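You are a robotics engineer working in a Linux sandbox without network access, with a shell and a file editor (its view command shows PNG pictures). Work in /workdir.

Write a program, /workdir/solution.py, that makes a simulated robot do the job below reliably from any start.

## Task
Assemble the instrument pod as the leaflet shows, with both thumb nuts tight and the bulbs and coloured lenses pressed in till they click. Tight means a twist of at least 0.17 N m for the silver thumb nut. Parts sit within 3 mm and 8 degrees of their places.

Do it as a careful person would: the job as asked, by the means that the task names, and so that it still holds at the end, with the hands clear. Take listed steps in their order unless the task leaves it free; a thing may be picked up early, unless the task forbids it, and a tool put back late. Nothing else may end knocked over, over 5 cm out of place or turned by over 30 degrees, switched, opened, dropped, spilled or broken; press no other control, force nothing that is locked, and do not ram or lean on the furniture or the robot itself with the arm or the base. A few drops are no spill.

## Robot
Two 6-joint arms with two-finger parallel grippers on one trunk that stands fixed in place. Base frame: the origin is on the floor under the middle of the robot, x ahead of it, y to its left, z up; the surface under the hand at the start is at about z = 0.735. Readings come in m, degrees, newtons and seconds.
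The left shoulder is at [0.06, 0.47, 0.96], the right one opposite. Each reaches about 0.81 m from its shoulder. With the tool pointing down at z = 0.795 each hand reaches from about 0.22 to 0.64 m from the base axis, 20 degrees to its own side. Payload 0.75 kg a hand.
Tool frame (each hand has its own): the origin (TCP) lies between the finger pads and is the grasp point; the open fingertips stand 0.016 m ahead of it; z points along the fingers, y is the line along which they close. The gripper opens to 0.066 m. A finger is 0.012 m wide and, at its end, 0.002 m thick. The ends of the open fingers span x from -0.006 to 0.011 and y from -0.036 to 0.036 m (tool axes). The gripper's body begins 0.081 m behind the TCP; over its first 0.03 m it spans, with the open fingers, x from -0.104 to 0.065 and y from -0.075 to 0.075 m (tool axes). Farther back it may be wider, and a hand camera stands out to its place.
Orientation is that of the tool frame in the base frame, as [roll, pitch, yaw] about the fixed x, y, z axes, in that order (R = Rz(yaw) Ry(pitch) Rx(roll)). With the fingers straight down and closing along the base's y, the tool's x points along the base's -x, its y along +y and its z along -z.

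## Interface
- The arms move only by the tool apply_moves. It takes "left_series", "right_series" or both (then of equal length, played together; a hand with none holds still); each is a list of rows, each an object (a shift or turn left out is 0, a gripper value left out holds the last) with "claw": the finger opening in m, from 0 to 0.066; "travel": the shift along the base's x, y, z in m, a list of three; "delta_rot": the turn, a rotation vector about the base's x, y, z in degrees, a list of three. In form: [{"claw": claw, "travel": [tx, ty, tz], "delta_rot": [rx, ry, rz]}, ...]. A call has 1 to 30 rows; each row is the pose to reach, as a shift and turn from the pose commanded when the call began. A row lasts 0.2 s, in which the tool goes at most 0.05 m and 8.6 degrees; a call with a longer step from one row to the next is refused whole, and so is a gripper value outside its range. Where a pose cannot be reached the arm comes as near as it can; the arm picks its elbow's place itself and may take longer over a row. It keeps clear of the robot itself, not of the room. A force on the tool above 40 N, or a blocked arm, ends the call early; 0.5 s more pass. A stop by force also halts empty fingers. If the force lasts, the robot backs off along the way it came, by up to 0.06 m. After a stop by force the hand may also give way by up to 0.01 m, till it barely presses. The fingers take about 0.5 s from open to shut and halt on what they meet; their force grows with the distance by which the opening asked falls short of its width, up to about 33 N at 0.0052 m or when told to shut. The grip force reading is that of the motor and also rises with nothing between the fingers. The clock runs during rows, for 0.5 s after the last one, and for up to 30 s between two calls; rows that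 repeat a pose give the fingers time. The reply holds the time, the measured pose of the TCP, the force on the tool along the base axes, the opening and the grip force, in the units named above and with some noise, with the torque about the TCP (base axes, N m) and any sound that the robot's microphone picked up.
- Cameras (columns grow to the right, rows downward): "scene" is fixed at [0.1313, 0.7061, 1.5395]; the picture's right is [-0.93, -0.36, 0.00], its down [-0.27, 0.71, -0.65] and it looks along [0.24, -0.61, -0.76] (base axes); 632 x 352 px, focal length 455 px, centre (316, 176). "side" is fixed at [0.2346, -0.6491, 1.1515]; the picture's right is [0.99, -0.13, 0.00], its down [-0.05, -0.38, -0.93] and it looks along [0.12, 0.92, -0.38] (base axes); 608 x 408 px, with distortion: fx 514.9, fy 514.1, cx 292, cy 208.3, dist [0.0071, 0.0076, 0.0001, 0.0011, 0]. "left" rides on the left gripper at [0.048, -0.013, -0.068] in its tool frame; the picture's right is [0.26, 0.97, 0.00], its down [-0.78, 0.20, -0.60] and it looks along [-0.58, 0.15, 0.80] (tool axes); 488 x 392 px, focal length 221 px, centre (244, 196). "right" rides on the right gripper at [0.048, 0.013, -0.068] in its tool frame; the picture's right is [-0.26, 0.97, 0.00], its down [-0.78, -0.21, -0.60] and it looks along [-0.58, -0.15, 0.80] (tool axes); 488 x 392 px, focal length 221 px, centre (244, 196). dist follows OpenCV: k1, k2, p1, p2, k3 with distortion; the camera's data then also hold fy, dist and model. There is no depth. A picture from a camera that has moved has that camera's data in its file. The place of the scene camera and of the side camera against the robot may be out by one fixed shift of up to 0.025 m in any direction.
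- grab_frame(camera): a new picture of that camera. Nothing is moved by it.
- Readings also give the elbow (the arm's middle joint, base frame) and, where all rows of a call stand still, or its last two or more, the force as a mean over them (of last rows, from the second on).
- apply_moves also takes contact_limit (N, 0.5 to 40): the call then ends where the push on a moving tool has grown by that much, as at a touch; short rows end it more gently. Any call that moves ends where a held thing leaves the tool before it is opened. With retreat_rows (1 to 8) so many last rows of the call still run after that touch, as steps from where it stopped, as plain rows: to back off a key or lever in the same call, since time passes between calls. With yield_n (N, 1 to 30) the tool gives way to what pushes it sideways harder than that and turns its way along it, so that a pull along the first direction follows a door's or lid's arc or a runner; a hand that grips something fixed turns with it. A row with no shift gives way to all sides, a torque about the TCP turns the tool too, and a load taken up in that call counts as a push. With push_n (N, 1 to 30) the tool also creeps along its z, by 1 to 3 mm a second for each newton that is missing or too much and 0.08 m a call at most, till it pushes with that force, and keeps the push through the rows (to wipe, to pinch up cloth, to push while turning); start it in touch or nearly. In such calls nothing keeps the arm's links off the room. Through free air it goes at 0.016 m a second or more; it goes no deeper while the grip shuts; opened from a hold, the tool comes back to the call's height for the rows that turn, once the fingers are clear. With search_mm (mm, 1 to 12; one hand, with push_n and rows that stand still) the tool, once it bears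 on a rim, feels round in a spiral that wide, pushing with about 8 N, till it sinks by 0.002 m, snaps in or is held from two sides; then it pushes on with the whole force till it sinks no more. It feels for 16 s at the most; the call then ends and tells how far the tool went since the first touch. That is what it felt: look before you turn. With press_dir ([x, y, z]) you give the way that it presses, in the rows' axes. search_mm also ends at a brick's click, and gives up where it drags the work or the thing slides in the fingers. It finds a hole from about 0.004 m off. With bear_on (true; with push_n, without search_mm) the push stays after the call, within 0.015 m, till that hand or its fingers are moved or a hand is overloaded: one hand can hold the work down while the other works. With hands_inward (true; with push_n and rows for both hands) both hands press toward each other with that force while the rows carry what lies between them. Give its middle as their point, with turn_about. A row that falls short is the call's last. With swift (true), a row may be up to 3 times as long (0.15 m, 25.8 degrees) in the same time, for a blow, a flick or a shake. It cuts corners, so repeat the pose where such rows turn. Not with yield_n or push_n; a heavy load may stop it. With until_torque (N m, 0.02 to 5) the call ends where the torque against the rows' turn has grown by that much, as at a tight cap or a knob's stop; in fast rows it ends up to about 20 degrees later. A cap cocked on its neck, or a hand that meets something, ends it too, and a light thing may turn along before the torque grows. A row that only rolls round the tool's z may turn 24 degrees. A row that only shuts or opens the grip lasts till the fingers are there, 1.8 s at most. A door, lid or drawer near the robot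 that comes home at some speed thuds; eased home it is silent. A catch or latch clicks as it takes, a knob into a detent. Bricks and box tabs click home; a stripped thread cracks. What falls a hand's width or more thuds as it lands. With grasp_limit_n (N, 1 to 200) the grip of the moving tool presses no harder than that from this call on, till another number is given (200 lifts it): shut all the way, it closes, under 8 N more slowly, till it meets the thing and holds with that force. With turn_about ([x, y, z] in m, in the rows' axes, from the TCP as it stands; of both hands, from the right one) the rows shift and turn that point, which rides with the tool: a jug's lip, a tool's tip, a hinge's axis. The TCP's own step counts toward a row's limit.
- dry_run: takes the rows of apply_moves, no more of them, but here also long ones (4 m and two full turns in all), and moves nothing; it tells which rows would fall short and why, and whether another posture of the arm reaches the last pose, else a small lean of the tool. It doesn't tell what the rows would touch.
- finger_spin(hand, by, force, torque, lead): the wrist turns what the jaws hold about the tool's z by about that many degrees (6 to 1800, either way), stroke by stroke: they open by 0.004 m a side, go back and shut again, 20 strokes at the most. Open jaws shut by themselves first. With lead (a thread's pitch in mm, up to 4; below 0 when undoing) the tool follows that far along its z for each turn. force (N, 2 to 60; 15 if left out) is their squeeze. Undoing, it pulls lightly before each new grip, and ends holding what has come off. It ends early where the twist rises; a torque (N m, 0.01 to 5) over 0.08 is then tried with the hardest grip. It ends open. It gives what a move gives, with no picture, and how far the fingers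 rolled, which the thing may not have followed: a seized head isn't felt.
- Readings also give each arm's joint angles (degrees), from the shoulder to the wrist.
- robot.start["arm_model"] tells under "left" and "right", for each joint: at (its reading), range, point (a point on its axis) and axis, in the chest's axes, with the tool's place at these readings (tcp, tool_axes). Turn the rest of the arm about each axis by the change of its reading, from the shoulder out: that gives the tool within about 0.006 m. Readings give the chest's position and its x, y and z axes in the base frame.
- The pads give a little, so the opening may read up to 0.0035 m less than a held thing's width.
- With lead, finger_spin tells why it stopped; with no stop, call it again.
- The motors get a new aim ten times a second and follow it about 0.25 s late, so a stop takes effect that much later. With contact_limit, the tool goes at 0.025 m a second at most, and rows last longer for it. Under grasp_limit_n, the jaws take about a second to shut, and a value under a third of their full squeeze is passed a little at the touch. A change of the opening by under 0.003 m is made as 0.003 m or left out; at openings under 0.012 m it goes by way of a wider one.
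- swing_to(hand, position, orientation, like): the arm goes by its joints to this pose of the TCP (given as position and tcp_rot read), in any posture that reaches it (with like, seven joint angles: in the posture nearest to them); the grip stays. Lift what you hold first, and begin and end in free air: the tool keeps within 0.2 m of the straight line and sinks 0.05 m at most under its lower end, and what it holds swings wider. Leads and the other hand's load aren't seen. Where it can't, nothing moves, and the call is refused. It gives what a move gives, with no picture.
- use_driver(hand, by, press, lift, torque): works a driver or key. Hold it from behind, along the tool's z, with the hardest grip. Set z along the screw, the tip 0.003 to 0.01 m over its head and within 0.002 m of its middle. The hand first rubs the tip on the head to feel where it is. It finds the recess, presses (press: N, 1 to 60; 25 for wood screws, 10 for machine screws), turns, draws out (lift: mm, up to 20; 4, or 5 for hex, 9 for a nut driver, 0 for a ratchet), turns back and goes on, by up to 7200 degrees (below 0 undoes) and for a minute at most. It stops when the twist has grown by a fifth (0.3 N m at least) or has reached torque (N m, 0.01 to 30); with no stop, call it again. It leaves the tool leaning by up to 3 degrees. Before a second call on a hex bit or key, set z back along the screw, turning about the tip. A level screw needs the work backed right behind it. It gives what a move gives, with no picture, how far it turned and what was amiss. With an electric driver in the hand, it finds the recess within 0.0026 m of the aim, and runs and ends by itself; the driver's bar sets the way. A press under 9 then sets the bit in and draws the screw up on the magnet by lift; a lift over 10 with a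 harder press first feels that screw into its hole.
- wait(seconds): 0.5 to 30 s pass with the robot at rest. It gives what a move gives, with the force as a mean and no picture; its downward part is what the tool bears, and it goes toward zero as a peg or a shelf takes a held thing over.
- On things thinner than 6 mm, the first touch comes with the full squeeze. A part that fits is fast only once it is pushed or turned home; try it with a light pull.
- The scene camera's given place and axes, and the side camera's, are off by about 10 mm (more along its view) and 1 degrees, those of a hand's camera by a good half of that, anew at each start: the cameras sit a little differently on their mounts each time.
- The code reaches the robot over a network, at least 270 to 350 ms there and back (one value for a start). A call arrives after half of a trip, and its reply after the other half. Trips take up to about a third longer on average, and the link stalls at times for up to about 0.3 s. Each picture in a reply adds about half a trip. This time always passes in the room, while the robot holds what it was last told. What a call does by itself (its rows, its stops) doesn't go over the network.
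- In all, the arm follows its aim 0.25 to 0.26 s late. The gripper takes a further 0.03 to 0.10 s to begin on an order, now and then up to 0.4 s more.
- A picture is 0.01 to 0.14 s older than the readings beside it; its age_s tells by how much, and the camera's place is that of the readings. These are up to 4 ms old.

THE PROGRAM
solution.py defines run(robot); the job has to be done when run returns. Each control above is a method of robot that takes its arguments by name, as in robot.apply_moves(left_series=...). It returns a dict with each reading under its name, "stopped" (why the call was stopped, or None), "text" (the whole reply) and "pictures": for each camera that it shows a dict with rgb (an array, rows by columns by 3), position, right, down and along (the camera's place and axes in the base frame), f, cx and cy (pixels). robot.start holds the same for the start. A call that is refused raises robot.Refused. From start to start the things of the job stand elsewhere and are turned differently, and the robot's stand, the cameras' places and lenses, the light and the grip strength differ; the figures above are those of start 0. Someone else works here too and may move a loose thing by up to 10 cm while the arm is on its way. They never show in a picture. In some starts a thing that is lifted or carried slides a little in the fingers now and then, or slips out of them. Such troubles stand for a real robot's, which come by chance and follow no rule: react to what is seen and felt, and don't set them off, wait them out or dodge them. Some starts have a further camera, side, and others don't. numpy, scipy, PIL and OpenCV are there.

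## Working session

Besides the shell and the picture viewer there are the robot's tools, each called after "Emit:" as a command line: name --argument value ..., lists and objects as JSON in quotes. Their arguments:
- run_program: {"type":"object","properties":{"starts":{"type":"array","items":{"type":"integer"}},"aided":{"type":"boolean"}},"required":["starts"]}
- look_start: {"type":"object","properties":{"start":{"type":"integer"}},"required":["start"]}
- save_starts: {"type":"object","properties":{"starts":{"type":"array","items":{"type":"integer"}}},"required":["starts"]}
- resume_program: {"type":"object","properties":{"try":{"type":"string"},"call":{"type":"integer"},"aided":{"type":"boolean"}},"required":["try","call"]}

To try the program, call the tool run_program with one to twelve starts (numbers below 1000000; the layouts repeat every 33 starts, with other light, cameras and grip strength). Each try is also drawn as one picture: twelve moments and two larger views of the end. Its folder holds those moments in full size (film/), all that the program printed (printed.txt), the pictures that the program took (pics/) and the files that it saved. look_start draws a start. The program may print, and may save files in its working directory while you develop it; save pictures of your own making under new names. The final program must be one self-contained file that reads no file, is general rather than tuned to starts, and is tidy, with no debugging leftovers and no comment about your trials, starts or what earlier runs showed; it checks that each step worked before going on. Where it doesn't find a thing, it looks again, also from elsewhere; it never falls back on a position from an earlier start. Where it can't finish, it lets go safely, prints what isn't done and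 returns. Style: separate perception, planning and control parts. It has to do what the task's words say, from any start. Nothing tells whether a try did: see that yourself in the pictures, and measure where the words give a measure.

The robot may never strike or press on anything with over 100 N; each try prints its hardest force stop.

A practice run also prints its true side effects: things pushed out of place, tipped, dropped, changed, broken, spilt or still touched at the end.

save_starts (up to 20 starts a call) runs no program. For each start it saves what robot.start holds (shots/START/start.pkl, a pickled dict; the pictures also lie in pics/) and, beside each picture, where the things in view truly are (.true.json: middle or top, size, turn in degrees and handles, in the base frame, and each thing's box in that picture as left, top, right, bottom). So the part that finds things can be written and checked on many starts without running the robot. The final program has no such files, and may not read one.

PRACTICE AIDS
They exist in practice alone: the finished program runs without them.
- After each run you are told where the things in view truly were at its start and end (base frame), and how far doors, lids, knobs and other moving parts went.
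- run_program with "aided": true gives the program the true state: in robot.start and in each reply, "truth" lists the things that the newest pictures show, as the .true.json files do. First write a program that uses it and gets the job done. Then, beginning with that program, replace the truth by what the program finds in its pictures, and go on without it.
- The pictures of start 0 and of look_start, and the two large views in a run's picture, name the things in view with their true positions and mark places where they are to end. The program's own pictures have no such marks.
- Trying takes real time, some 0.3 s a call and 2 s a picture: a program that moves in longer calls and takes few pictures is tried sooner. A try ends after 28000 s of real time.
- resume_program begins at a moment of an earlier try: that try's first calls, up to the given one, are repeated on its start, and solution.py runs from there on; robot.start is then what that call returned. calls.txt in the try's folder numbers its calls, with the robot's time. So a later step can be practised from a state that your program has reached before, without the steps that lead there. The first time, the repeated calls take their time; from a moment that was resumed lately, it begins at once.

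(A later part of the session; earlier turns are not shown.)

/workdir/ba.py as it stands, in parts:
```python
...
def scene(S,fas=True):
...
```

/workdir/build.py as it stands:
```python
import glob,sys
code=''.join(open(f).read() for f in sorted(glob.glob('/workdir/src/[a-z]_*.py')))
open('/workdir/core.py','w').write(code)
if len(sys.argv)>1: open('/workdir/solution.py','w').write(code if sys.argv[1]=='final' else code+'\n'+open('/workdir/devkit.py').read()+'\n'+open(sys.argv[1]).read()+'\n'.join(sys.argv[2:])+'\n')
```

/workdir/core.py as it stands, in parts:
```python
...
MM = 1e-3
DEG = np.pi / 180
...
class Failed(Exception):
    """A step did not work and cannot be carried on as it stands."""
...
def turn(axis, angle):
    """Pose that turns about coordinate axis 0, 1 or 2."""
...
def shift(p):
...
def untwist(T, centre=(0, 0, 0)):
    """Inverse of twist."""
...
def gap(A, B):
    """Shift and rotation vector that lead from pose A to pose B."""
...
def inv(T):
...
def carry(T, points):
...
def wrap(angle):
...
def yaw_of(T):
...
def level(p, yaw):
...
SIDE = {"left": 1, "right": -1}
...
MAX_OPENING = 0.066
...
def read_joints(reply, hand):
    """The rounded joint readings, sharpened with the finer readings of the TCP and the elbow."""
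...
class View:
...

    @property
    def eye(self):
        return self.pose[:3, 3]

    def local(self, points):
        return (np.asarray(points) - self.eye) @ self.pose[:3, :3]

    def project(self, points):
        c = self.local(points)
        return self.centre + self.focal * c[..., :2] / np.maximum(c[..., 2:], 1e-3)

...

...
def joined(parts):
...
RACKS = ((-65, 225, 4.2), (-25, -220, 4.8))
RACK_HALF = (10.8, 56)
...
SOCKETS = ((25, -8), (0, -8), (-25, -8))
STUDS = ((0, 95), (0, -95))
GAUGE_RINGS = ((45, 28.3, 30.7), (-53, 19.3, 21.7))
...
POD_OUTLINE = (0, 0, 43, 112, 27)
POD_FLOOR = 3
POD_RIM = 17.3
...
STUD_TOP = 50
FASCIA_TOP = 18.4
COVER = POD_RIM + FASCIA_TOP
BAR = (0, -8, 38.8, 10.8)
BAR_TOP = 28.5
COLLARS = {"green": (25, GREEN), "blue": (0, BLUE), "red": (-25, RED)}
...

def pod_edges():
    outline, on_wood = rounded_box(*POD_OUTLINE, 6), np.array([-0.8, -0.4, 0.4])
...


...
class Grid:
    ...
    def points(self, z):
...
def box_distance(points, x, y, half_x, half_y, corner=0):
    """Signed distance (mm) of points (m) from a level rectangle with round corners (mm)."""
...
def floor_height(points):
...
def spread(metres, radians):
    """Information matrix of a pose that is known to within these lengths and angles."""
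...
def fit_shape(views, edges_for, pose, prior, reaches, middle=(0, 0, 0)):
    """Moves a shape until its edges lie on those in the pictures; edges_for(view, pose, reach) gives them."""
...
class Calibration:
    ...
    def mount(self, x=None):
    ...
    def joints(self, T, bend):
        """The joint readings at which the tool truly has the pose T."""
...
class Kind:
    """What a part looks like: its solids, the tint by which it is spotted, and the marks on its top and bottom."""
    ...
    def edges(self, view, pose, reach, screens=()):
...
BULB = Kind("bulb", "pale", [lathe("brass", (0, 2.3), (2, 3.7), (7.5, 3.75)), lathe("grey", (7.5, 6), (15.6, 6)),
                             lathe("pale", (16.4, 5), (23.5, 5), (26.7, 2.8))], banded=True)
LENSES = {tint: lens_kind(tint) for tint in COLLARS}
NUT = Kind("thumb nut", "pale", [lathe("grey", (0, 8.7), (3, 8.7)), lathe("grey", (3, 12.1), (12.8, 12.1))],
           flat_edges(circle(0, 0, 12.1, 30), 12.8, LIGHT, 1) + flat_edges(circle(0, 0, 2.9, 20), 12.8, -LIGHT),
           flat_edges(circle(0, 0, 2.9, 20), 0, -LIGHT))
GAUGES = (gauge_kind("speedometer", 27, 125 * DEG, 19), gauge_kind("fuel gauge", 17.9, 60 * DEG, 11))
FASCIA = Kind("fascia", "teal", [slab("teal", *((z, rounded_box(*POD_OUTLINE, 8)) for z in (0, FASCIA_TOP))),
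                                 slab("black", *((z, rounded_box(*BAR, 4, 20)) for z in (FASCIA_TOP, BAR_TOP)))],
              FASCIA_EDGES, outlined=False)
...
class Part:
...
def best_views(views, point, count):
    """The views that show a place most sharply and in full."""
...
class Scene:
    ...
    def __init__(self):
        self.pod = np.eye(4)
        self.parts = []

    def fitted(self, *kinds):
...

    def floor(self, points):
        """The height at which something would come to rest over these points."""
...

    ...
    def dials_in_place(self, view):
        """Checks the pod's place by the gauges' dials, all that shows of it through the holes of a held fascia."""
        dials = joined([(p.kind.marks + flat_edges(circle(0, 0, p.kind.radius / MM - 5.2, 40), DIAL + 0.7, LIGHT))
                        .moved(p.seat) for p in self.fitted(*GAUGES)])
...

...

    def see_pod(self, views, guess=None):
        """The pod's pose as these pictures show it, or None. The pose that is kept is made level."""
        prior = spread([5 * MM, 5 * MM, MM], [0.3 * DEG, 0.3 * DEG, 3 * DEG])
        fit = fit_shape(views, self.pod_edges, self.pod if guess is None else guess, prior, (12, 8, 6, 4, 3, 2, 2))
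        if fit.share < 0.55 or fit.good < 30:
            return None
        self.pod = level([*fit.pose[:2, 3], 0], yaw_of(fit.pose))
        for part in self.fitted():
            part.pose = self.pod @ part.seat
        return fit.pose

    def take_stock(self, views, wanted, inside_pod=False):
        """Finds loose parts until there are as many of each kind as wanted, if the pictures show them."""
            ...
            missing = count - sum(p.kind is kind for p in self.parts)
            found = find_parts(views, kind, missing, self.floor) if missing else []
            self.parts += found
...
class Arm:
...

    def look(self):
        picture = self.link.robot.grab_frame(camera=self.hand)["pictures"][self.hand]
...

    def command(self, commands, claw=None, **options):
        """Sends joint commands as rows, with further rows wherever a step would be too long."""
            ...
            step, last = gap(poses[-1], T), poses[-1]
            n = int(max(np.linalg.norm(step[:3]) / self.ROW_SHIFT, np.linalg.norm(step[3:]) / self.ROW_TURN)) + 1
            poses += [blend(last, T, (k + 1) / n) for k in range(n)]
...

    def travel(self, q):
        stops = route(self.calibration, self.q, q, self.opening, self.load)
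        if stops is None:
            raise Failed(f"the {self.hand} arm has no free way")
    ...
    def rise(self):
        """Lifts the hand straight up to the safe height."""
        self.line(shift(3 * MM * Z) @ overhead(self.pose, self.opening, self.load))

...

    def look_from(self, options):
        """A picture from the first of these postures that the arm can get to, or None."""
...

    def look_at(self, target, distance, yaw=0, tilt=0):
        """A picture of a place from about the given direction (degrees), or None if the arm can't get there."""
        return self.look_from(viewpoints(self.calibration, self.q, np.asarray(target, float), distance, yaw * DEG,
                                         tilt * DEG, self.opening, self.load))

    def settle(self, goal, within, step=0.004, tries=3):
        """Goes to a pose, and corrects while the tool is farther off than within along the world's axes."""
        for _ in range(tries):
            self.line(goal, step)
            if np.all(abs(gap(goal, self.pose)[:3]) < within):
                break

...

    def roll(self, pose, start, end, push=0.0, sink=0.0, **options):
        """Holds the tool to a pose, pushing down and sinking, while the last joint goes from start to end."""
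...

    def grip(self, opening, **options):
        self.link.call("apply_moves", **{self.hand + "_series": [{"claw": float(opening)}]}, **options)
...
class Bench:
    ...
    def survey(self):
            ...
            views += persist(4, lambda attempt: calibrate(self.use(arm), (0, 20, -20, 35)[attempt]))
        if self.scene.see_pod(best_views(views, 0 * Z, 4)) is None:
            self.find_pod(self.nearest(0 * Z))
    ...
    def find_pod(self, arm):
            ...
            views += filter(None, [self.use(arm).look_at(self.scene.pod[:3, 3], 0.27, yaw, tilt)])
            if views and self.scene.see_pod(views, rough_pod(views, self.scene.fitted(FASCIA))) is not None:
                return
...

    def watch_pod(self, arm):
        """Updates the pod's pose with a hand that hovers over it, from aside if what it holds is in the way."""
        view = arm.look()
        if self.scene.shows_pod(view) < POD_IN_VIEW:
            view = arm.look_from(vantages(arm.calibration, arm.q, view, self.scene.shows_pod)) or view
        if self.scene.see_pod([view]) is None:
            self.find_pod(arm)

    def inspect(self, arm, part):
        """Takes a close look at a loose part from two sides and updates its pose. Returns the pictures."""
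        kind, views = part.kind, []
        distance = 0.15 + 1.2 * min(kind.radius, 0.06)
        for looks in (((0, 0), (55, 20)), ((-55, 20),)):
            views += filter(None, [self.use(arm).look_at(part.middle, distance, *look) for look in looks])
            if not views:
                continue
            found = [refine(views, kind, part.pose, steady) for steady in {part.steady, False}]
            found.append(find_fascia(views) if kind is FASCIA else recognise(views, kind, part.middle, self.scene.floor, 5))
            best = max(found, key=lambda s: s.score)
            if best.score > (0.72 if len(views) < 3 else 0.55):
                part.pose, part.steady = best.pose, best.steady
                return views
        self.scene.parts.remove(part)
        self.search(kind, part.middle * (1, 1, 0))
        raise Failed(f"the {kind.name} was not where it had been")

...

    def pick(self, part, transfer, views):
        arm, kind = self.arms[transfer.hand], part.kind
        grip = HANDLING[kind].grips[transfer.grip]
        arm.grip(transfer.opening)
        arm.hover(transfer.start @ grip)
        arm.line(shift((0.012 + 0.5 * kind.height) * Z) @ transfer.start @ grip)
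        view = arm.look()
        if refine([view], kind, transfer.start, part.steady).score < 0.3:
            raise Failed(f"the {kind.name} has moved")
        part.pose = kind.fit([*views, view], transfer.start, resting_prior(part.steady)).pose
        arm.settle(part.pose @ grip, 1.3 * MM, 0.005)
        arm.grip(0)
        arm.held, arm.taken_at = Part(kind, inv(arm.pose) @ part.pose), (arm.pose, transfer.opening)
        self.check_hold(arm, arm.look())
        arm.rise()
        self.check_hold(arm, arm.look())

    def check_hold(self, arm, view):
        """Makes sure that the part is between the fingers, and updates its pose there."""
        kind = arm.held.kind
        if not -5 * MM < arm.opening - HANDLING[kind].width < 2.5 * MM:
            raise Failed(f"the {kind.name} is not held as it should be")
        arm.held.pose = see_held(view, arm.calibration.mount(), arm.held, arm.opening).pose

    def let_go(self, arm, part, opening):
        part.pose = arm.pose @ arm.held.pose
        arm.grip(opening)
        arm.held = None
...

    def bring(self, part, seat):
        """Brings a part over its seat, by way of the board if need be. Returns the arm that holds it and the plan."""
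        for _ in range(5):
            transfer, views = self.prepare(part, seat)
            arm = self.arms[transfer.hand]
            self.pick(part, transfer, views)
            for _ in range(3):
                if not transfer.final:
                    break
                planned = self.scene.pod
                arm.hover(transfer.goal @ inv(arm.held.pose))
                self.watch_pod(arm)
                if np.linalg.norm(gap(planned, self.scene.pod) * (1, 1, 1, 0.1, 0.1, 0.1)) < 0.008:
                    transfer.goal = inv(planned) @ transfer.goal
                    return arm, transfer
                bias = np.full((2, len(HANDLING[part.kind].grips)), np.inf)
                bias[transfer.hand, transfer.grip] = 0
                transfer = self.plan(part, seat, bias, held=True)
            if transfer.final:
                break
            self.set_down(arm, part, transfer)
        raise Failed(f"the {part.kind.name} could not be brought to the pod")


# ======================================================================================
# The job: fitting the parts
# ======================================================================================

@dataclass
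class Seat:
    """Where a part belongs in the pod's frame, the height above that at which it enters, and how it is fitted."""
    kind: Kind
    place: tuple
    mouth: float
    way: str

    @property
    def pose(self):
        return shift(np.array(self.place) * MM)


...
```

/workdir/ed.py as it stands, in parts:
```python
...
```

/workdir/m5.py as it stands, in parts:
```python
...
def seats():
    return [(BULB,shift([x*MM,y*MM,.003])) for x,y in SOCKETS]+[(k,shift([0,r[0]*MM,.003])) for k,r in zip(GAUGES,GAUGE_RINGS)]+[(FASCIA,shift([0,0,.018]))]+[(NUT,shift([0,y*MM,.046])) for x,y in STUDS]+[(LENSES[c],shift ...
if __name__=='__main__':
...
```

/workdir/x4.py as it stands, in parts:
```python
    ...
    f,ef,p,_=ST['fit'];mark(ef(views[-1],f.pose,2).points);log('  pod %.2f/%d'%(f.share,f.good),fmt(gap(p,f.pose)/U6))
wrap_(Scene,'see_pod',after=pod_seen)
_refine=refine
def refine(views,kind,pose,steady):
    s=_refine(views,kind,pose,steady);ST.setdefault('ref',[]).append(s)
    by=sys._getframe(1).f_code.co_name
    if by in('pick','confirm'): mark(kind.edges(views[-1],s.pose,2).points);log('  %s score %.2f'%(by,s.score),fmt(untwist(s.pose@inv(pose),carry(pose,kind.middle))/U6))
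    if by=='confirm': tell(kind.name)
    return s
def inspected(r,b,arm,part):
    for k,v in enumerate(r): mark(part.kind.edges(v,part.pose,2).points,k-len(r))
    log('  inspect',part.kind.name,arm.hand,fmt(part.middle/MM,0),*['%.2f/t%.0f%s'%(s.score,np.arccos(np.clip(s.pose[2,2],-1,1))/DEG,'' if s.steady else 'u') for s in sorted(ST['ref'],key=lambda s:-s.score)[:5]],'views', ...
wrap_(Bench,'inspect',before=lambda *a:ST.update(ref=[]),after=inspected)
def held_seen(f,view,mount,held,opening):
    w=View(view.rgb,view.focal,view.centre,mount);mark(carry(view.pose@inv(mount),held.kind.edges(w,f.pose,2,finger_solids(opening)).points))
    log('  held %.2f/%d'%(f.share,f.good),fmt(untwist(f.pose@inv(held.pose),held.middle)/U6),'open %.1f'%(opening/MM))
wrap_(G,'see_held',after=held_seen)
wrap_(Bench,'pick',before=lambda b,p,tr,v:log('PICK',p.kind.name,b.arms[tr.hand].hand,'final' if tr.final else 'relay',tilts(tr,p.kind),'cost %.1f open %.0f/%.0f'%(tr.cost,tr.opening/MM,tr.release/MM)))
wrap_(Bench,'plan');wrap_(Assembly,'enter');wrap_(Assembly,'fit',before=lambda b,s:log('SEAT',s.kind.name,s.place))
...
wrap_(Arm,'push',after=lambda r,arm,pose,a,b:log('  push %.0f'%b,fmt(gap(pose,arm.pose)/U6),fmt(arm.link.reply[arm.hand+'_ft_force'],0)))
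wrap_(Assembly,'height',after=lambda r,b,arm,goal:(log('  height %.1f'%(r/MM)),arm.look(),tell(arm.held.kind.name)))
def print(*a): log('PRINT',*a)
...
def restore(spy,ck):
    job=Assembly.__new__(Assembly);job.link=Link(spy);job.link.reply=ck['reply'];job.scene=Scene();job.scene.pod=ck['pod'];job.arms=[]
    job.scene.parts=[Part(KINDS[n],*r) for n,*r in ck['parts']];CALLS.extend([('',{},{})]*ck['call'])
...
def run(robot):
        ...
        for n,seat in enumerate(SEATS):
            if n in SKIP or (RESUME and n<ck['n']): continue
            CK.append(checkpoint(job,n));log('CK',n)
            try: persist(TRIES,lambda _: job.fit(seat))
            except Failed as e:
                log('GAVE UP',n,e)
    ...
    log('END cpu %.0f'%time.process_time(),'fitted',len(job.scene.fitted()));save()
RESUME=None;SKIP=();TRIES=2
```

```bash
cd /workdir && cat > a.py <<'E'
from ed import *
sub('e','''        self.pod = np.eye(4)
        self.parts = []
''','''        self.pod = self.pod_as_seen = np.eye(4)
        self.parts = []
''')
between('e','    def see_pod(','    def take_stock','''    def see_pod(self, views, guess=None):
        """Updates the pod's pose if the pictures show it. As seen, it carries the errors of the arm that saw it."""
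        prior = spread([5 * MM, 5 * MM, MM], [0.3 * DEG, 0.3 * DEG, 3 * DEG])
        fit = fit_shape(views, self.pod_edges, self.pod if guess is None else guess, prior, (12, 8, 6, 4, 3, 2, 2))
        if fit.share < 0.55 or fit.good < 30:
            return False
        self.pod, self.pod_as_seen = level([*fit.pose[:2, 3], 0], yaw_of(fit.pose)), fit.pose
        for part in self.fitted():
            part.pose = self.pod @ part.seat
        return True

''')
sub('e','''        dials = joined([(p.kind.marks''','''        if not self.fitted(*GAUGES):
            return True
        dials = joined([(p.kind.marks''')
# ---------------- control
sub('g','''    def command(self, commands, claw=None, **options):''','''    def command(self, commands, claw=None, row_turn=ROW_TURN, **options):''')
sub('g','np.linalg.norm(step[3:]) / self.ROW_TURN)','np.linalg.norm(step[3:]) / row_turn)')
sub('g','''    def travel(self, q):
        stops = route(self.calibration, self.q, q, self.opening, self.load)
''','''    def route(self, q):
        other = next(hand for hand in SIDE if hand != self.hand)
        return route(self.calibration, self.q, q, self.opening, self.load,
                     arm_balls(other, read_joints(self.link.reply, other)))

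    def travel(self, q):
        stops = self.route(q)
''')
between('g','    def look_from(','    def settle(','''    def look_at(self, target, distance, yaw=0, tilt=0):
        """A picture of a place from about the given direction (degrees), or None if the arm can't get there."""
        for q in viewpoints(self.calibration, self.q, np.asarray(target, float), distance, yaw * DEG, tilt * DEG,
                            self.opening, self.load):
            stops = self.route(q)
            if stops:
                self.swing(*stops)
                return self.look()
        return None

''')
between('g','    def roll(','    def grip(','''    def roll(self, pose, angle, push=0.0, step=8 * DEG, **options):
        """Holds the tool to a pose, pushing down, while the last joint goes to an angle."""
        q, start = self.calibration.joints(pose, self.bend), self.q[5]
        angles = np.linspace(start, angle, 2 + int(abs(angle - start) / step))
        return self.command([self.holding(np.r_[q[:5], a], push) for a in angles], row_turn=step + DEG, **options)

''')
sub('g','''    def look(self):''','''    @property
    def twist(self):
        """The torque with which the hand turns clockwise, seen from above; it includes the wrist's friction."""
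        return self.link.reply[self.hand + "_ft_torque"][2]

    def holds(self, kind):
        return -5 * MM < self.opening - HANDLING[kind].width < 2.5 * MM

    def look(self):''')
sub('g','''        self.line(shift(3 * MM * Z) @ overhead(self.pose, self.opening, self.load))''','''        if lowest(self.pose, self.opening, self.load) < SAFE_HEIGHT - 3 * MM:
            self.line(shift(3 * MM * Z) @ overhead(self.pose, self.opening, self.load))''')
sub('g','''    def roll(self, pose''','''    def ease(self, force):
        """Takes a push off without pulling."""
        for less in (force / 3, 1):
            if less < force:
                self.push(self.pose, force, less)
                force = less

    def roll(self, pose''')
# ---------------- task
sub('h','if self.scene.see_pod(best_views(views, 0 * Z, 4)) is None:','if not self.scene.see_pod(best_views(views, 0 * Z, 4)):')
sub('h','rough_pod(views, self.scene.fitted(FASCIA))) is not None:','rough_pod(views, self.scene.fitted(FASCIA))):')
between('h','    def watch_pod(','    def inspect(','''    def watch_pod(self, arm):
        """Updates the held part's pose and, as far as the hand's camera sees it past that part, the pod's."""
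        view = arm.look()
        self.check_hold(arm, view)
        if arm.held.kind is FASCIA:
            if not self.scene.dials_in_place(view):
                raise Failed("the pod has moved")
        elif self.scene.shows_pod(view) >= POD_IN_VIEW and not self.scene.see_pod([view]):
            arm.rise()
            self.find_pod(arm)

    def sight_pod(self, arm, tool):
        """Measures the pod from where the hand will be when it holds the fascia, which hides the pod."""
        arm.hover(tool)
        if not self.scene.see_pod([arm.look()]):
            self.find_pod(arm)
            raise Failed("the pod has moved")

    def lose(self, part):
        """Forgets where a part was and looks for it."""
        self.scene.parts.remove(part)
        self.search(part.kind, part.middle * (1, 1, 0))

''')
sub('h','''            found = [refine(views, kind, part.pose, steady) for steady in {part.steady, False}]
''','''            found = [refine(views, kind, part.pose, False)]
            if part.steady:
                found.append(refine(views, kind, settled(kind, part.pose[None], self.scene.floor_for(part))[0], True))
''')
sub('h','recognise(views, kind, part.middle, self.scene.floor, 5))','recognise(views, kind, part.middle, self.scene.floor_for(part), 5))')
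sub('h','''        self.scene.parts.remove(part)
        self.search(kind, part.middle * (1, 1, 0))
        raise''','''        self.lose(part)
        raise''')
between('e','    def floor(self, points):','    def pod_edges(','''    def floor_for(self, part=None):
        """A function that gives the height at which a part would come to rest over some points."""
        tops = [(shift(np.array([x, y, 0]) * MM), (0, 0, *RACK_HALF), 10) for x, y, _ in RACKS]
        tops.append((self.pod, POD_OUTLINE, POD_FLOOR))
        for other in (p for p in self.parts if p is not part):
            if other.kind is FASCIA:
                tops += [(other.pose, POD_OUTLINE, FASCIA_TOP), (other.pose, BAR, BAR_TOP)]
            elif other.kind in GAUGES and other.seat is not None:
                tops.append((other.pose, (0, 0, *[other.kind.radius / MM] * 3), other.kind.height / MM))

        def floor(points):
            height = floor_height(points)
            for pose, outline, top in tops:
                over = box_distance(carry(inv(pose), points), *outline) < -1
                height = np.where(over, np.maximum(height, pose[2, 3] + top * MM), height)
            return height

        return floor

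''')
sub('e','find_parts(views, kind, missing, self.floor)','find_parts(views, kind, missing, self.floor_for())')
between('h','    def pick(','    def let_go(','''    def pick(self, part, transfer, views):
        arm, kind = self.arms[transfer.hand], part.kind
        grip = HANDLING[kind].grips[transfer.grip]
        arm.hover(transfer.start @ grip)
        arm.line(shift((0.012 + 0.5 * kind.height) * Z) @ transfer.start @ grip)
        view = arm.look()
        if kind.fit([view], transfer.start, resting_prior(part.steady), (6, 4, 3, 2, 2)).share < 0.4:
            raise Failed(f"the {kind.name} has moved")
        part.pose = kind.fit([*views, view], transfer.start, resting_prior(part.steady)).pose
        arm.settle(part.pose @ grip, 1.3 * MM, 0.005)
        arm.grip(0)
        if not arm.holds(kind):
            arm.grip(transfer.opening)
            raise Failed(f"the fingers did not shut on the {kind.name} as they should")
        pose = inv(arm.pose) @ part.pose
        arm.held = Part(kind, shift((inv(grip) - pose)[1, 3] * Y) @ pose)
        arm.taken_at = arm.pose, transfer.opening
        arm.rise()
        self.check_hold(arm, arm.look())

    def check_hold(self, arm, view):
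        """Makes sure that the part is between the fingers, and updates its pose there."""
        if not arm.holds(arm.held.kind):
            raise Failed(f"the {arm.held.kind.name} is no longer held")
        arm.held.pose = see_held(view, arm.calibration.mount(), arm.held, arm.opening).pose

''')
between('h','    def bring(',None,'''    def bring(self, part, seat):
        """Brings a part over its seat, by way of the board if need be. Returns the arm that holds it and the plan."""
        for _ in range(5):
            transfer, views = self.prepare(part, seat)
            arm, planned = self.arms[transfer.hand], self.scene.pod
            arm.grip(transfer.opening)
            if transfer.final and part.kind is FASCIA:
                self.sight_pod(arm, transfer.goal @ HANDLING[FASCIA].grips[transfer.grip])
            self.pick(part, transfer, views)
            for _ in range(3):
                if not transfer.final:
                    break
                arm.hover(transfer.goal @ inv(arm.held.pose))
                self.watch_pod(arm)
                if np.linalg.norm(gap(planned, self.scene.pod) * (1, 1, 1, 0.1, 0.1, 0.1)) < 0.008:
                    transfer.goal = inv(planned) @ transfer.goal
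                    return arm, transfer
                bias = np.full((2, len(HANDLING[part.kind].grips)), np.inf)
                bias[transfer.hand, transfer.grip] = 0
                transfer, planned = self.plan(part, seat, bias, held=True), self.scene.pod
            if transfer.final:
                break
            self.set_down(arm, part, transfer)
        raise Failed(f"the {part.kind.name} could not be brought to the pod")

    def empty_hands(self, part):
        """Leaves both hands empty and in free air. A part that is still held is put back where it was taken."""
        for arm in self.arms:
            if arm.held:
                arm.grip(0)
            if arm.held and not arm.holds(part.kind):
                part.pose, arm.held = arm.pose @ arm.held.pose, None
                arm.rise()
                arm.grip(MAX_OPENING)
                self.lose(part)
            arm.rise()
            if arm.held:
                tool, opening = arm.taken_at
                arm.hover(tool)
                arm.line(shift(0.008 * Z) @ tool)
                arm.line(tool, 0.003)
                self.let_go(arm, part, opening)


# ======================================================================================
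# The job: fitting the parts
# ======================================================================================

@dataclass
class Seat:
    """Where a part belongs in the pod's frame, and the heights above that (mm) at which it enters and is in."""
    kind: Kind
    place: tuple
    mouth: float
    inside: float
    clicks: bool = False

    @property
    def pose(self):
        return shift(np.array(self.place) * MM)


THREAD = 5.5
SEATS = [*(Seat(BULB, (x, y, 4.5), 6, 3.8, True) for x, y in SOCKETS),
         *(Seat(kind, (0, ring[0], POD_FLOOR), 9, 2.2) for kind, ring in zip(GAUGES, GAUGE_RINGS)),
         Seat(FASCIA, (0, 0, POD_RIM), 17, 2.5),
         *(Seat(NUT, (x, y, COVER + THREAD), STUD_TOP - COVER - THREAD, 4) for x, y in STUDS),
         *(Seat(LENSES[tint], (x, BAR[1], POD_RIM + BAR_TOP - 6.5), 6.5, 4.3, True)
           for tint, (x, _) in COLLARS.items())]
NUDGES = np.array([(0, 0), (0, 0), (1, 0), (-1, 0), (0, 1), (0, -1), (1, 1), (-1, -1), (1, -1), (-1, 1)]) * 1.5 * MM
KEY_TURNS = np.array([0, 5, -5, 10, -10]) * DEG
BRACE_PUSH = 7


class Assembly(Bench):
    """Fits the parts in the leaflet's order."""

    def height(self, arm, goal):
        """How far (mm) the held part is above its goal."""
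        return ((arm.pose @ arm.held.pose)[2, 3] - goal[2, 3]) / MM

    def descend(self, arm, seat, goal, tool):
        """Lowers the held part stage by stage, pushing lightly on what stops it. Returns the height it gets to."""
        stages = [1.5] if seat.clicks else np.linspace(seat.mouth - 3, 0, 1 + int(seat.mouth / 5))
        for stage in stages:
            pose = shift(stage * MM * Z) @ tool
            arm.line(pose, 0.002)
            if stage == stages[-1] or self.height(arm, goal) > stage + 1.5:
                arm.push(pose, 0, 3)
                if self.height(arm, goal) > stage + 1.8:
                    break
        return self.height(arm, goal)

    def enter(self, arm, seat, spun):
        """Lowers the held part into its seat, aiming anew until it goes in. Returns the tool's pose at the seat."""
        misses = key_misses = 0
        while misses < len(NUDGES) and key_misses < len(KEY_TURNS):
            arm.line(shift((seat.mouth + 10) * MM * Z) @ self.scene.pod @ spun @ inv(arm.held.pose))
            self.watch_pod(arm)
            goal = shift([*NUDGES[misses], 0]) @ self.scene.pod_as_seen @ spun @ turn(2, KEY_TURNS[key_misses])
            tool = goal @ inv(arm.held.pose)
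            if np.linalg.norm(gap(arm.pose, tool)[:2]) > 0.012:
                raise Failed("the pod has moved")
            arm.settle(shift((seat.mouth + 3.5) * MM * Z) @ tool, np.array([0.7, 0.7, 1.5]) * MM)
            height = self.descend(arm, seat, goal, tool)
            if height < seat.inside:
                return tool
            if seat.kind in GAUGES and height < 5.5:
                key_misses += 1
            else:
                misses += 1
        raise Failed(f"the {seat.kind.name} would not go into its place")

    def press(self, arm, tool):
        """Pushes harder and harder until the part clicks. Says whether it did."""
        force = 3
        while force < 32 and "snap" not in self.link.sounds and arm.push(tool, force, force + 3):
            force += 3
        arm.ease(force)
        return "snap" in self.link.sounds

    def place(self, arm, part, seat, transfer):
        for _ in range(2):
            self.link.sounds.clear()
            tool = self.enter(arm, seat, transfer.goal)
            if self.press(arm, tool) if seat.clicks else not arm.ease(3):
                return self.let_go(arm, part, transfer.release)
        raise Failed(f"the {part.kind.name} did not click")

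    def sits(self, view, part):
        """Whether a picture shows the pod with the part in its seat."""
        if not self.scene.see_pod([view]):
            return False
        kind, seat = part.kind, self.scene.pod_as_seen @ part.seat
        if kind is FASCIA:
            return abs(seat[2, 3] - POD_RIM * MM) < 3.5 * MM and seat[2, 2] > np.cos(2 * DEG)
        if kind is BULB or kind in LENSES.values():
            return stands_at(view, kind, seat)
        sighting = refine([view], kind, seat, True)
        error = abs(untwist(sighting.pose @ inv(seat), carry(seat, kind.middle)))
        return (sighting.score > 0.45 and error[:3].max() < 4 * MM and error[3:5].max() < 5 * DEG
                and (kind is NUT or error[5] < 7 * DEG))

    def confirm(self, arm, part, seat):
        """Counts a part as fitted if a fresh picture shows it in its seat; else looks for it."""
        part.seat = seat
        for yaw in (0, 50, -50):
            view = self.use(arm).look_at(part.middle, 0.19, yaw, 15)
            if view and self.sits(view, part) and "pop" not in self.link.sounds:
                return
        part.seat = None
        self.lose(part)
        raise Failed(f"the {part.kind.name} did not stay in its place")

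    def fit(self, seat):
        if not self.scene.loose(seat.kind):
            self.search(seat.kind)
        if not self.scene.loose(seat.kind):
            raise Failed(f"no {seat.kind.name} was found")
        part = min(self.scene.loose(seat.kind),
                   key=lambda p: np.linalg.norm(p.middle - carry(self.scene.pod, seat.pose[:3, 3])))
        try:
            arm, transfer = self.bring(part, seat.pose)
            self.place(arm, part, seat, transfer)
        except Failed:
            persist(3, lambda _: self.empty_hands(part))
            raise
        self.confirm(arm, part, seat.pose)
        return part

    def tighten(self, nut):
        """One hand turns a nut down its stud while the other keeps the pod from turning along."""
        home = shift([*nut.seat[:2, 3], COVER * MM])
        team = plan_teamwork([arm.calibration for arm in self.arms], self.scene.pod, (self.scene.pod @ home)[:3, 3],
                             obstacles_for(self.scene, None))
        if team is None:
            raise Failed("the hands cannot both get to the pod")
        arm, helper = self.arms[team.hand], self.arms[1 - team.hand]
        self.use(arm).grip(TURNING_OPENING)
        arm.hover(team.tool)
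        helper.grip(0)
        helper.hover(team.brace)
        try:
            helper.line(shift(6 * MM * Z) @ team.brace)
            helper.line(team.brace, 0.003)
            helper.push(team.brace, 0, BRACE_PUSH)
            fit = NUT.fit([arm.look()], nut.pose, spread(3 * MM, 0.3 * DEG), (6, 4, 3, 2, 2))
            if fit.share < 0.45:
                raise Failed("the thumb nut is not on its stud")
            tool = arm.calibration.tool(stroke_postures(arm.calibration, [*fit.pose[:2, 3], COVER * MM])[0])
            arm.settle(tool, 0.8 * MM)
            self.run_down(arm, helper, tool)
        finally:
            arm.grip(TURNING_OPENING, grasp_limit_n=200)
            arm.rise()
            helper.ease(BRACE_PUSH)
            helper.rise()
            helper.grip(MAX_OPENING)
        nut.seat = home

    def run_down(self, arm, helper, tool):
        pass

    def build(self):
        self.survey()
        for seat in SEATS:
            part = persist(5, lambda _: self.fit(seat))
            if seat.kind is NUT:
                persist(3, lambda _: self.tighten(part))
        for arm in self.arms:
            arm.park()


def run(robot):
    Assembly(robot).build()
''')
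# ---------------- dev wrapper
between('x4.py',"wrap_(Scene,'see_pod'","def inspected(",'''wrap_(Scene,'see_pod',after=pod_seen)
def dials_seen(r,s,view):
    f,ef,p,_=ST['fit'];log('  dials',r,'%.2f/%d'%(f.share,f.good),fmt(gap(p,f.pose)/U6))
wrap_(Scene,'dials_in_place',after=dials_seen)
_refine=refine
def refine(views,kind,pose,steady):
    s=_refine(views,kind,pose,steady);ST.setdefault('ref',[]).append(s)
    if sys._getframe(1).f_code.co_name=='sits': mark(kind.edges(views[-1],s.pose,2).points);log('  sits score %.2f'%s.score,fmt(untwist(s.pose@inv(pose),carry(pose,kind.middle))/U6))
    return s
_kf=Kind.fit
def kf(kind,views,pose,*a):
    f=_kf(kind,views,pose,*a);by=sys._getframe(1).f_code.co_name
    if by in('pick','tighten') and len(views)==1: mark(kind.edges(views[-1],f.pose,2).points);log('  %s share %.2f'%(by,f.share),fmt(untwist(f.pose@inv(pose),carry(pose,kind.middle))/U6))
    return f
Kind.fit=kf
wrap_(Assembly,'sits',after=lambda r,job,v,part:(log('  sits',r),tell(part.kind.name)))
''')
between('x4.py',"wrap_(Assembly,'height'","KINDS=",'''wrap_(Assembly,'descend',after=lambda r,b,arm,*a:(log('  height %.1f'%r),arm.look(),tell(arm.held.kind.name)))
wrap_(Bench,'lose',before=lambda b,p:log('LOSE',p.kind.name,fmt(p.middle/MM,0)))
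wrap_(G,'plan_teamwork',after=lambda t,*a:log('TEAM',t and (t.hand,'%.1f'%t.cost,fmt(carry(t.brace,FINGERTIPS)/MM,0))))
def print(*a): log('PRINT',*a)
exec(open('/workdir/x6.py').read())
''')
sub('x4.py',"job.scene.pod=ck['pod']","job.scene.pod=job.scene.pod_as_seen=ck['pod']")
sub('x4.py',"            try: persist(TRIES,lambda _: job.fit(seat))\n","""            try:
                part=persist(TRIES,lambda _: job.fit(seat))
                if seat.kind is NUT: persist(2,lambda _: job.tighten(part))
""")
sub('x4.py',"if n in SKIP or","if n in SKIPS.get(START,SKIP) or")
sub('x4.py',"RESUME=None;SKIP=();TRIES=2","import os;START=int(os.getcwd().split('start')[-1]);RESUME=None;SKIP=();SKIPS={};TRIES=3")
E
python3 a.py; cat > x6.py <<'E'
def nut_yaw(arm,what):
    R=arm.link.reply;h=arm.hand;t=arm.twist;q=arm.q[5]/DEG;z=arm.pose[2,3]/MM;w=arm.opening/MM;arm.look();spy=ST['spy'];pod=spy.find('pod back')[0]
    n=min(spy.find('nut',True),key=lambda n:np.linalg.norm(n[0]-arm.pose[:3,3]));y=wrap(n[1]-pod[1])/DEG
    log('  NUT',what,'q %.1f z %.1f tz %.2f w %.1f g %.0f'%(q,z,t,w,R[h+'_grip_force']),fmt(R[h+'_ft_force'],0),'| yaw %.0f z %.0f pod %.0f'%(y,n[0][2]/MM,pod[1]/DEG+90),fmt(pod[0][:2]/MM,0));return y
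def run_down(job,arm,helper,tool):
    second=len(job.scene.fitted(NUT))>1;log('  brace',fmt(carry(helper.pose,FINGERTIPS)/MM),fmt(helper.link.reply[helper.hand+'_ft_force'],0))
    def regrip(force):
        arm.grip(TURNING_OPENING);arm.roll(tool,-STROKE,0,22*DEG);arm.grip(0,grasp_limit_n=force)
    arm.grip(0,grasp_limit_n=7);y=nut_yaw(arm,'start')
    for k in range(10):
        ok=arm.roll(tool,STROKE,2);y0,y=y,nut_yaw(arm,'light %d %s'%(k,ok))
        if abs(wrap((y-y0)*DEG))<4*DEG and k>3: break
        regrip(7)
    if not second:
        for force in (12,18):
            regrip(force);arm.roll(tool,arm.q[5]+60*DEG,2);nut_yaw(arm,'grip %d'%force)
        for lim in (.15,.25,.35,.5):
            regrip(200);ok=arm.roll(tool,arm.q[5]+60*DEG,2,2*DEG,until_torque=lim);nut_yaw(arm,'until %.2f %s'%(lim,ok))
        regrip(200)
        for k in range(3): arm.roll(tool,arm.q[5]+40*DEG,2);nut_yaw(arm,'full')
        arm.link.call('wait',seconds=2);nut_yaw(arm,'waited')
    else:
        helper.ease(BRACE_PUSH);helper.line(shift(.025*Z)@helper.pose)
        for push in (3,12,20,27):
            regrip(200);arm.push(tool,0,push);arm.roll(tool,arm.q[5]+16*DEG,push);nut_yaw(arm,'single %d'%push);arm.ease(push)
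Assembly.run_down=run_down
E
python3 build.py x4.py && python3 -c "
import ast;ast.parse(open('solution.py').read())" && python3 -m pyflakes core.py 2>/dev/null; sed -i 's/shift(\[0,y\*MM,.046\])/shift([0,y*MM,.0412])/; s/shift(\[x\*MM,y\*MM,.003\])/shift([x*MM,y*MM,.0045])/' m5.py; (python3 m5.py 0 1 2 3 4 5 6 7 & python3 m5.py 8 9 10 11 12 14 17 25; wait) | sort -n
```

```text
0 21s bulb:L38/-52(2.6) bulb:L38/-52(2.1) bulb:L0/0(3.3)L52/-38(1.8) spee:L0/0(0.0) fuel:L0/0(0.0) fasc:L-15/-15(0.1) thum:L-38/-38(1.1) thum:R-22/-22(0.1) gree:R38/-52(1.1) blue:R8/8(2.4)R45/-45(0.9) red :FAIL
1 40s bulb:FAIL bulb:L23/23(3.2)L45/-45(1.4) bulb:L0/0(3.4)L45/-45(1.9) spee:L-15/-15(0.1) fuel:L-30/-30(0.4) fasc:R-22/-22(0.3) thum:R-15/-15(0.3) thum:R-7/-7(0.0) gree:R0/0(2.1)R45/-45(0.6) blue:R38/-52(0.8) red :R38/-52(1.2)
2 13s bulb:L52/-38(2.2) bulb:L38/-52(1.2) bulb:R0/0(2.7)R45/-45(1.2) spee:L-30/-30(2.1)L-15/-15(0.3) fuel:L0/0(2.7)R-30/-30(0.7) fasc:R-38/-38(1.7) thum:R-38/-38(0.7) thum:R-7/-7(0.0) gree:R38/-52(1.9) blue:R38/-52(1.0) red :FAIL
3 26s bulb:L45/-45(2.8) bulb:R38/-52(1.1) bulb:R-23/-23(3.1)R45/-45(1.3) spee:L-30/-30(0.4) fuel:R-30/-30(1.8) fasc:R-15/-15(0.1) thum:R-15/-15(0.1) thum:R-7/-7(0.0) gree:R38/-52(0.9) blue:R38/-52(0.8) red :R0/0(2.1)R45/-45(0.6)
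4 7s bulb:L38/-52(2.1) bulb:L38/-52(1.4) bulb:L-30/-30(3.0)L45/-45(1.3) spee:L-15/-15(0.1) fuel:L-30/-30(0.5) fasc:L-38/-38(1.1) thum:R-38/-38(0.7) thum:R-7/-7(0.0) gree:R38/-52(1.1) blue:R38/-52(1.9) red :FAIL
5 13s bulb:L45/-45(1.1) bulb:L45/-45(2.0) bulb:L52/-38(2.1) spee:L0/0(0.0) fuel:L-15/-15(0.1) fasc:L-22/-22(0.2) thum:L-22/-22(0.7) thum:R-38/-38(1.2) gree:L-15/-15(2.2)L45/-45(0.6) blue:L8/8(2.2)L45/-45(0.6) red :R30/30(3.0)L38/-52(0.9)
6 38s bulb:L-23/-23(3.3)L45/-45(1.5) bulb:L-15/-15(3.1)L45/-45(1.6) bulb:L-30/-30(3.9)L45/-45(1.9) spee:L0/0(0.0) fuel:L-15/-15(0.8) fasc:R-22/-22(0.4) thum:R-22/-22(0.2) thum:R-7/-7(0.0) gree:R38/-52(0.8) blue:R-23/-23(2.3)R45/-45(0.7) red :R38/-52(1.2)
7 61s bulb:L-15/-15(2.7)L45/-45(1.1) bulb:L0/0(2.7)L45/-45(1.2) bulb:L-15/-15(4.4)L45/-45(1.9) spee:L0/0(0.0) fuel:L0/0(0.0) fasc:L-15/-15(0.1) thum:L-22/-22(0.4) thum:FAIL gree:R38/-52(1.6) blue:FAIL red :L38/-52(1.3)
8 34s bulb:L-8/-8(2.7)L45/-45(1.1) bulb:L0/0(2.7)L45/-45(1.2) bulb:L0/0(4.5)L45/-45(1.9) spee:L0/0(0.0) fuel:L-15/-15(0.1) fasc:L-7/-7(0.0) thum:L-22/-22(0.2) thum:R-15/-15(0.1) gree:R0/0(2.3)R45/-45(0.8) blue:FAIL red :R38/-52(1.2)
9 12s bulb:R0/0(2.7)R45/-45(1.2) bulb:R38/-52(1.6) bulb:FAIL spee:L-30/-30(0.3) fuel:L-15/-15(2.3)R-30/-30(0.5) fasc:R-22/-22(0.3) thum:R-15/-15(0.1) thum:R-7/-7(0.0) gree:R-8/-8(2.1)R45/-45(0.6) blue:R38/-52(1.3) red :R38/-52(0.8)
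10 44s bulb:L38/-52(1.5) bulb:L45/-45(1.5) bulb:L15/15(2.9)L45/-45(1.3) spee:L0/0(0.0) fuel:L-15/-15(0.1) fasc:L-22/-22(0.3) thum:FAIL thum:R-15/-15(0.1) gree:R0/0(2.4)R45/-45(0.9) blue:R8/8(2.3)R45/-45(0.8) red :R8/8(2.4)R45/-45(0.7)
11 12s bulb:FAIL bulb:L-7/-7(2.5)L38/-52(0.9) bulb:L45/-45(1.4) spee:L0/0(0.0) fuel:L0/0(0.0) fasc:L-15/-15(0.1) thum:L-22/-22(0.3) thum:R-30/-30(0.4) gree:R38/-52(1.7) blue:R8/8(2.6)L45/-45(0.8) red :FAIL
12 26s bulb:L-30/-30(3.2)L45/-45(1.4) bulb:L45/-45(1.4) bulb:L38/38(5.7)L45/-45(1.9) spee:L-15/-15(0.1) fuel:L-15/-15(0.1) fasc:L-22/-22(0.6) thum:R-30/-30(0.4) thum:R-7/-7(0.0) gree:R38/-52(0.8) blue:R0/0(2.2)R45/-45(0.7) red :R-15/-15(2.3)R38/-52(0.8)
14 23s bulb:R45/-45(1.3) bulb:L0/0(3.1)R38/-52(1.5) bulb:R-30/-30(3.2)R45/-45(1.2) spee:L-30/-30(0.6) fuel:L-45/-45(2.7) fasc:R-38/-38(1.4) thum:R-30/-30(0.5) thum:R-15/-15(0.1) gree:R-7/-7(2.2)R45/-45(0.7) blue:R0/0(2.2)R45/-45(0.7) red :R0/0(2.1)R45/-45(0.6)
17 41s bulb:L45/-45(1.3) bulb:L38/-52(0.9) bulb:L0/0(2.9)L45/-45(1.4) spee:L0/0(0.0) fuel:L0/0(0.0) fasc:L-22/-22(1.4) thum:L-30/-30(0.6) thum:FAIL gree:R38/-52(1.3) blue:L38/-52(1.2) red :FAIL
25 44s bulb:L-7/-7(2.6)L45/-45(1.1) bulb:L-23/-23(2.8)L45/-45(1.1) bulb:L45/-45(2.1) spee:L-15/-15(0.1) fuel:L0/0(0.0) fasc:L-7/-7(0.0) thum:L-22/-22(0.3) thum:FAIL gree:FAIL blue:R8/8(2.6)L38/-52(0.9) red :L38/-52(2.1)
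```

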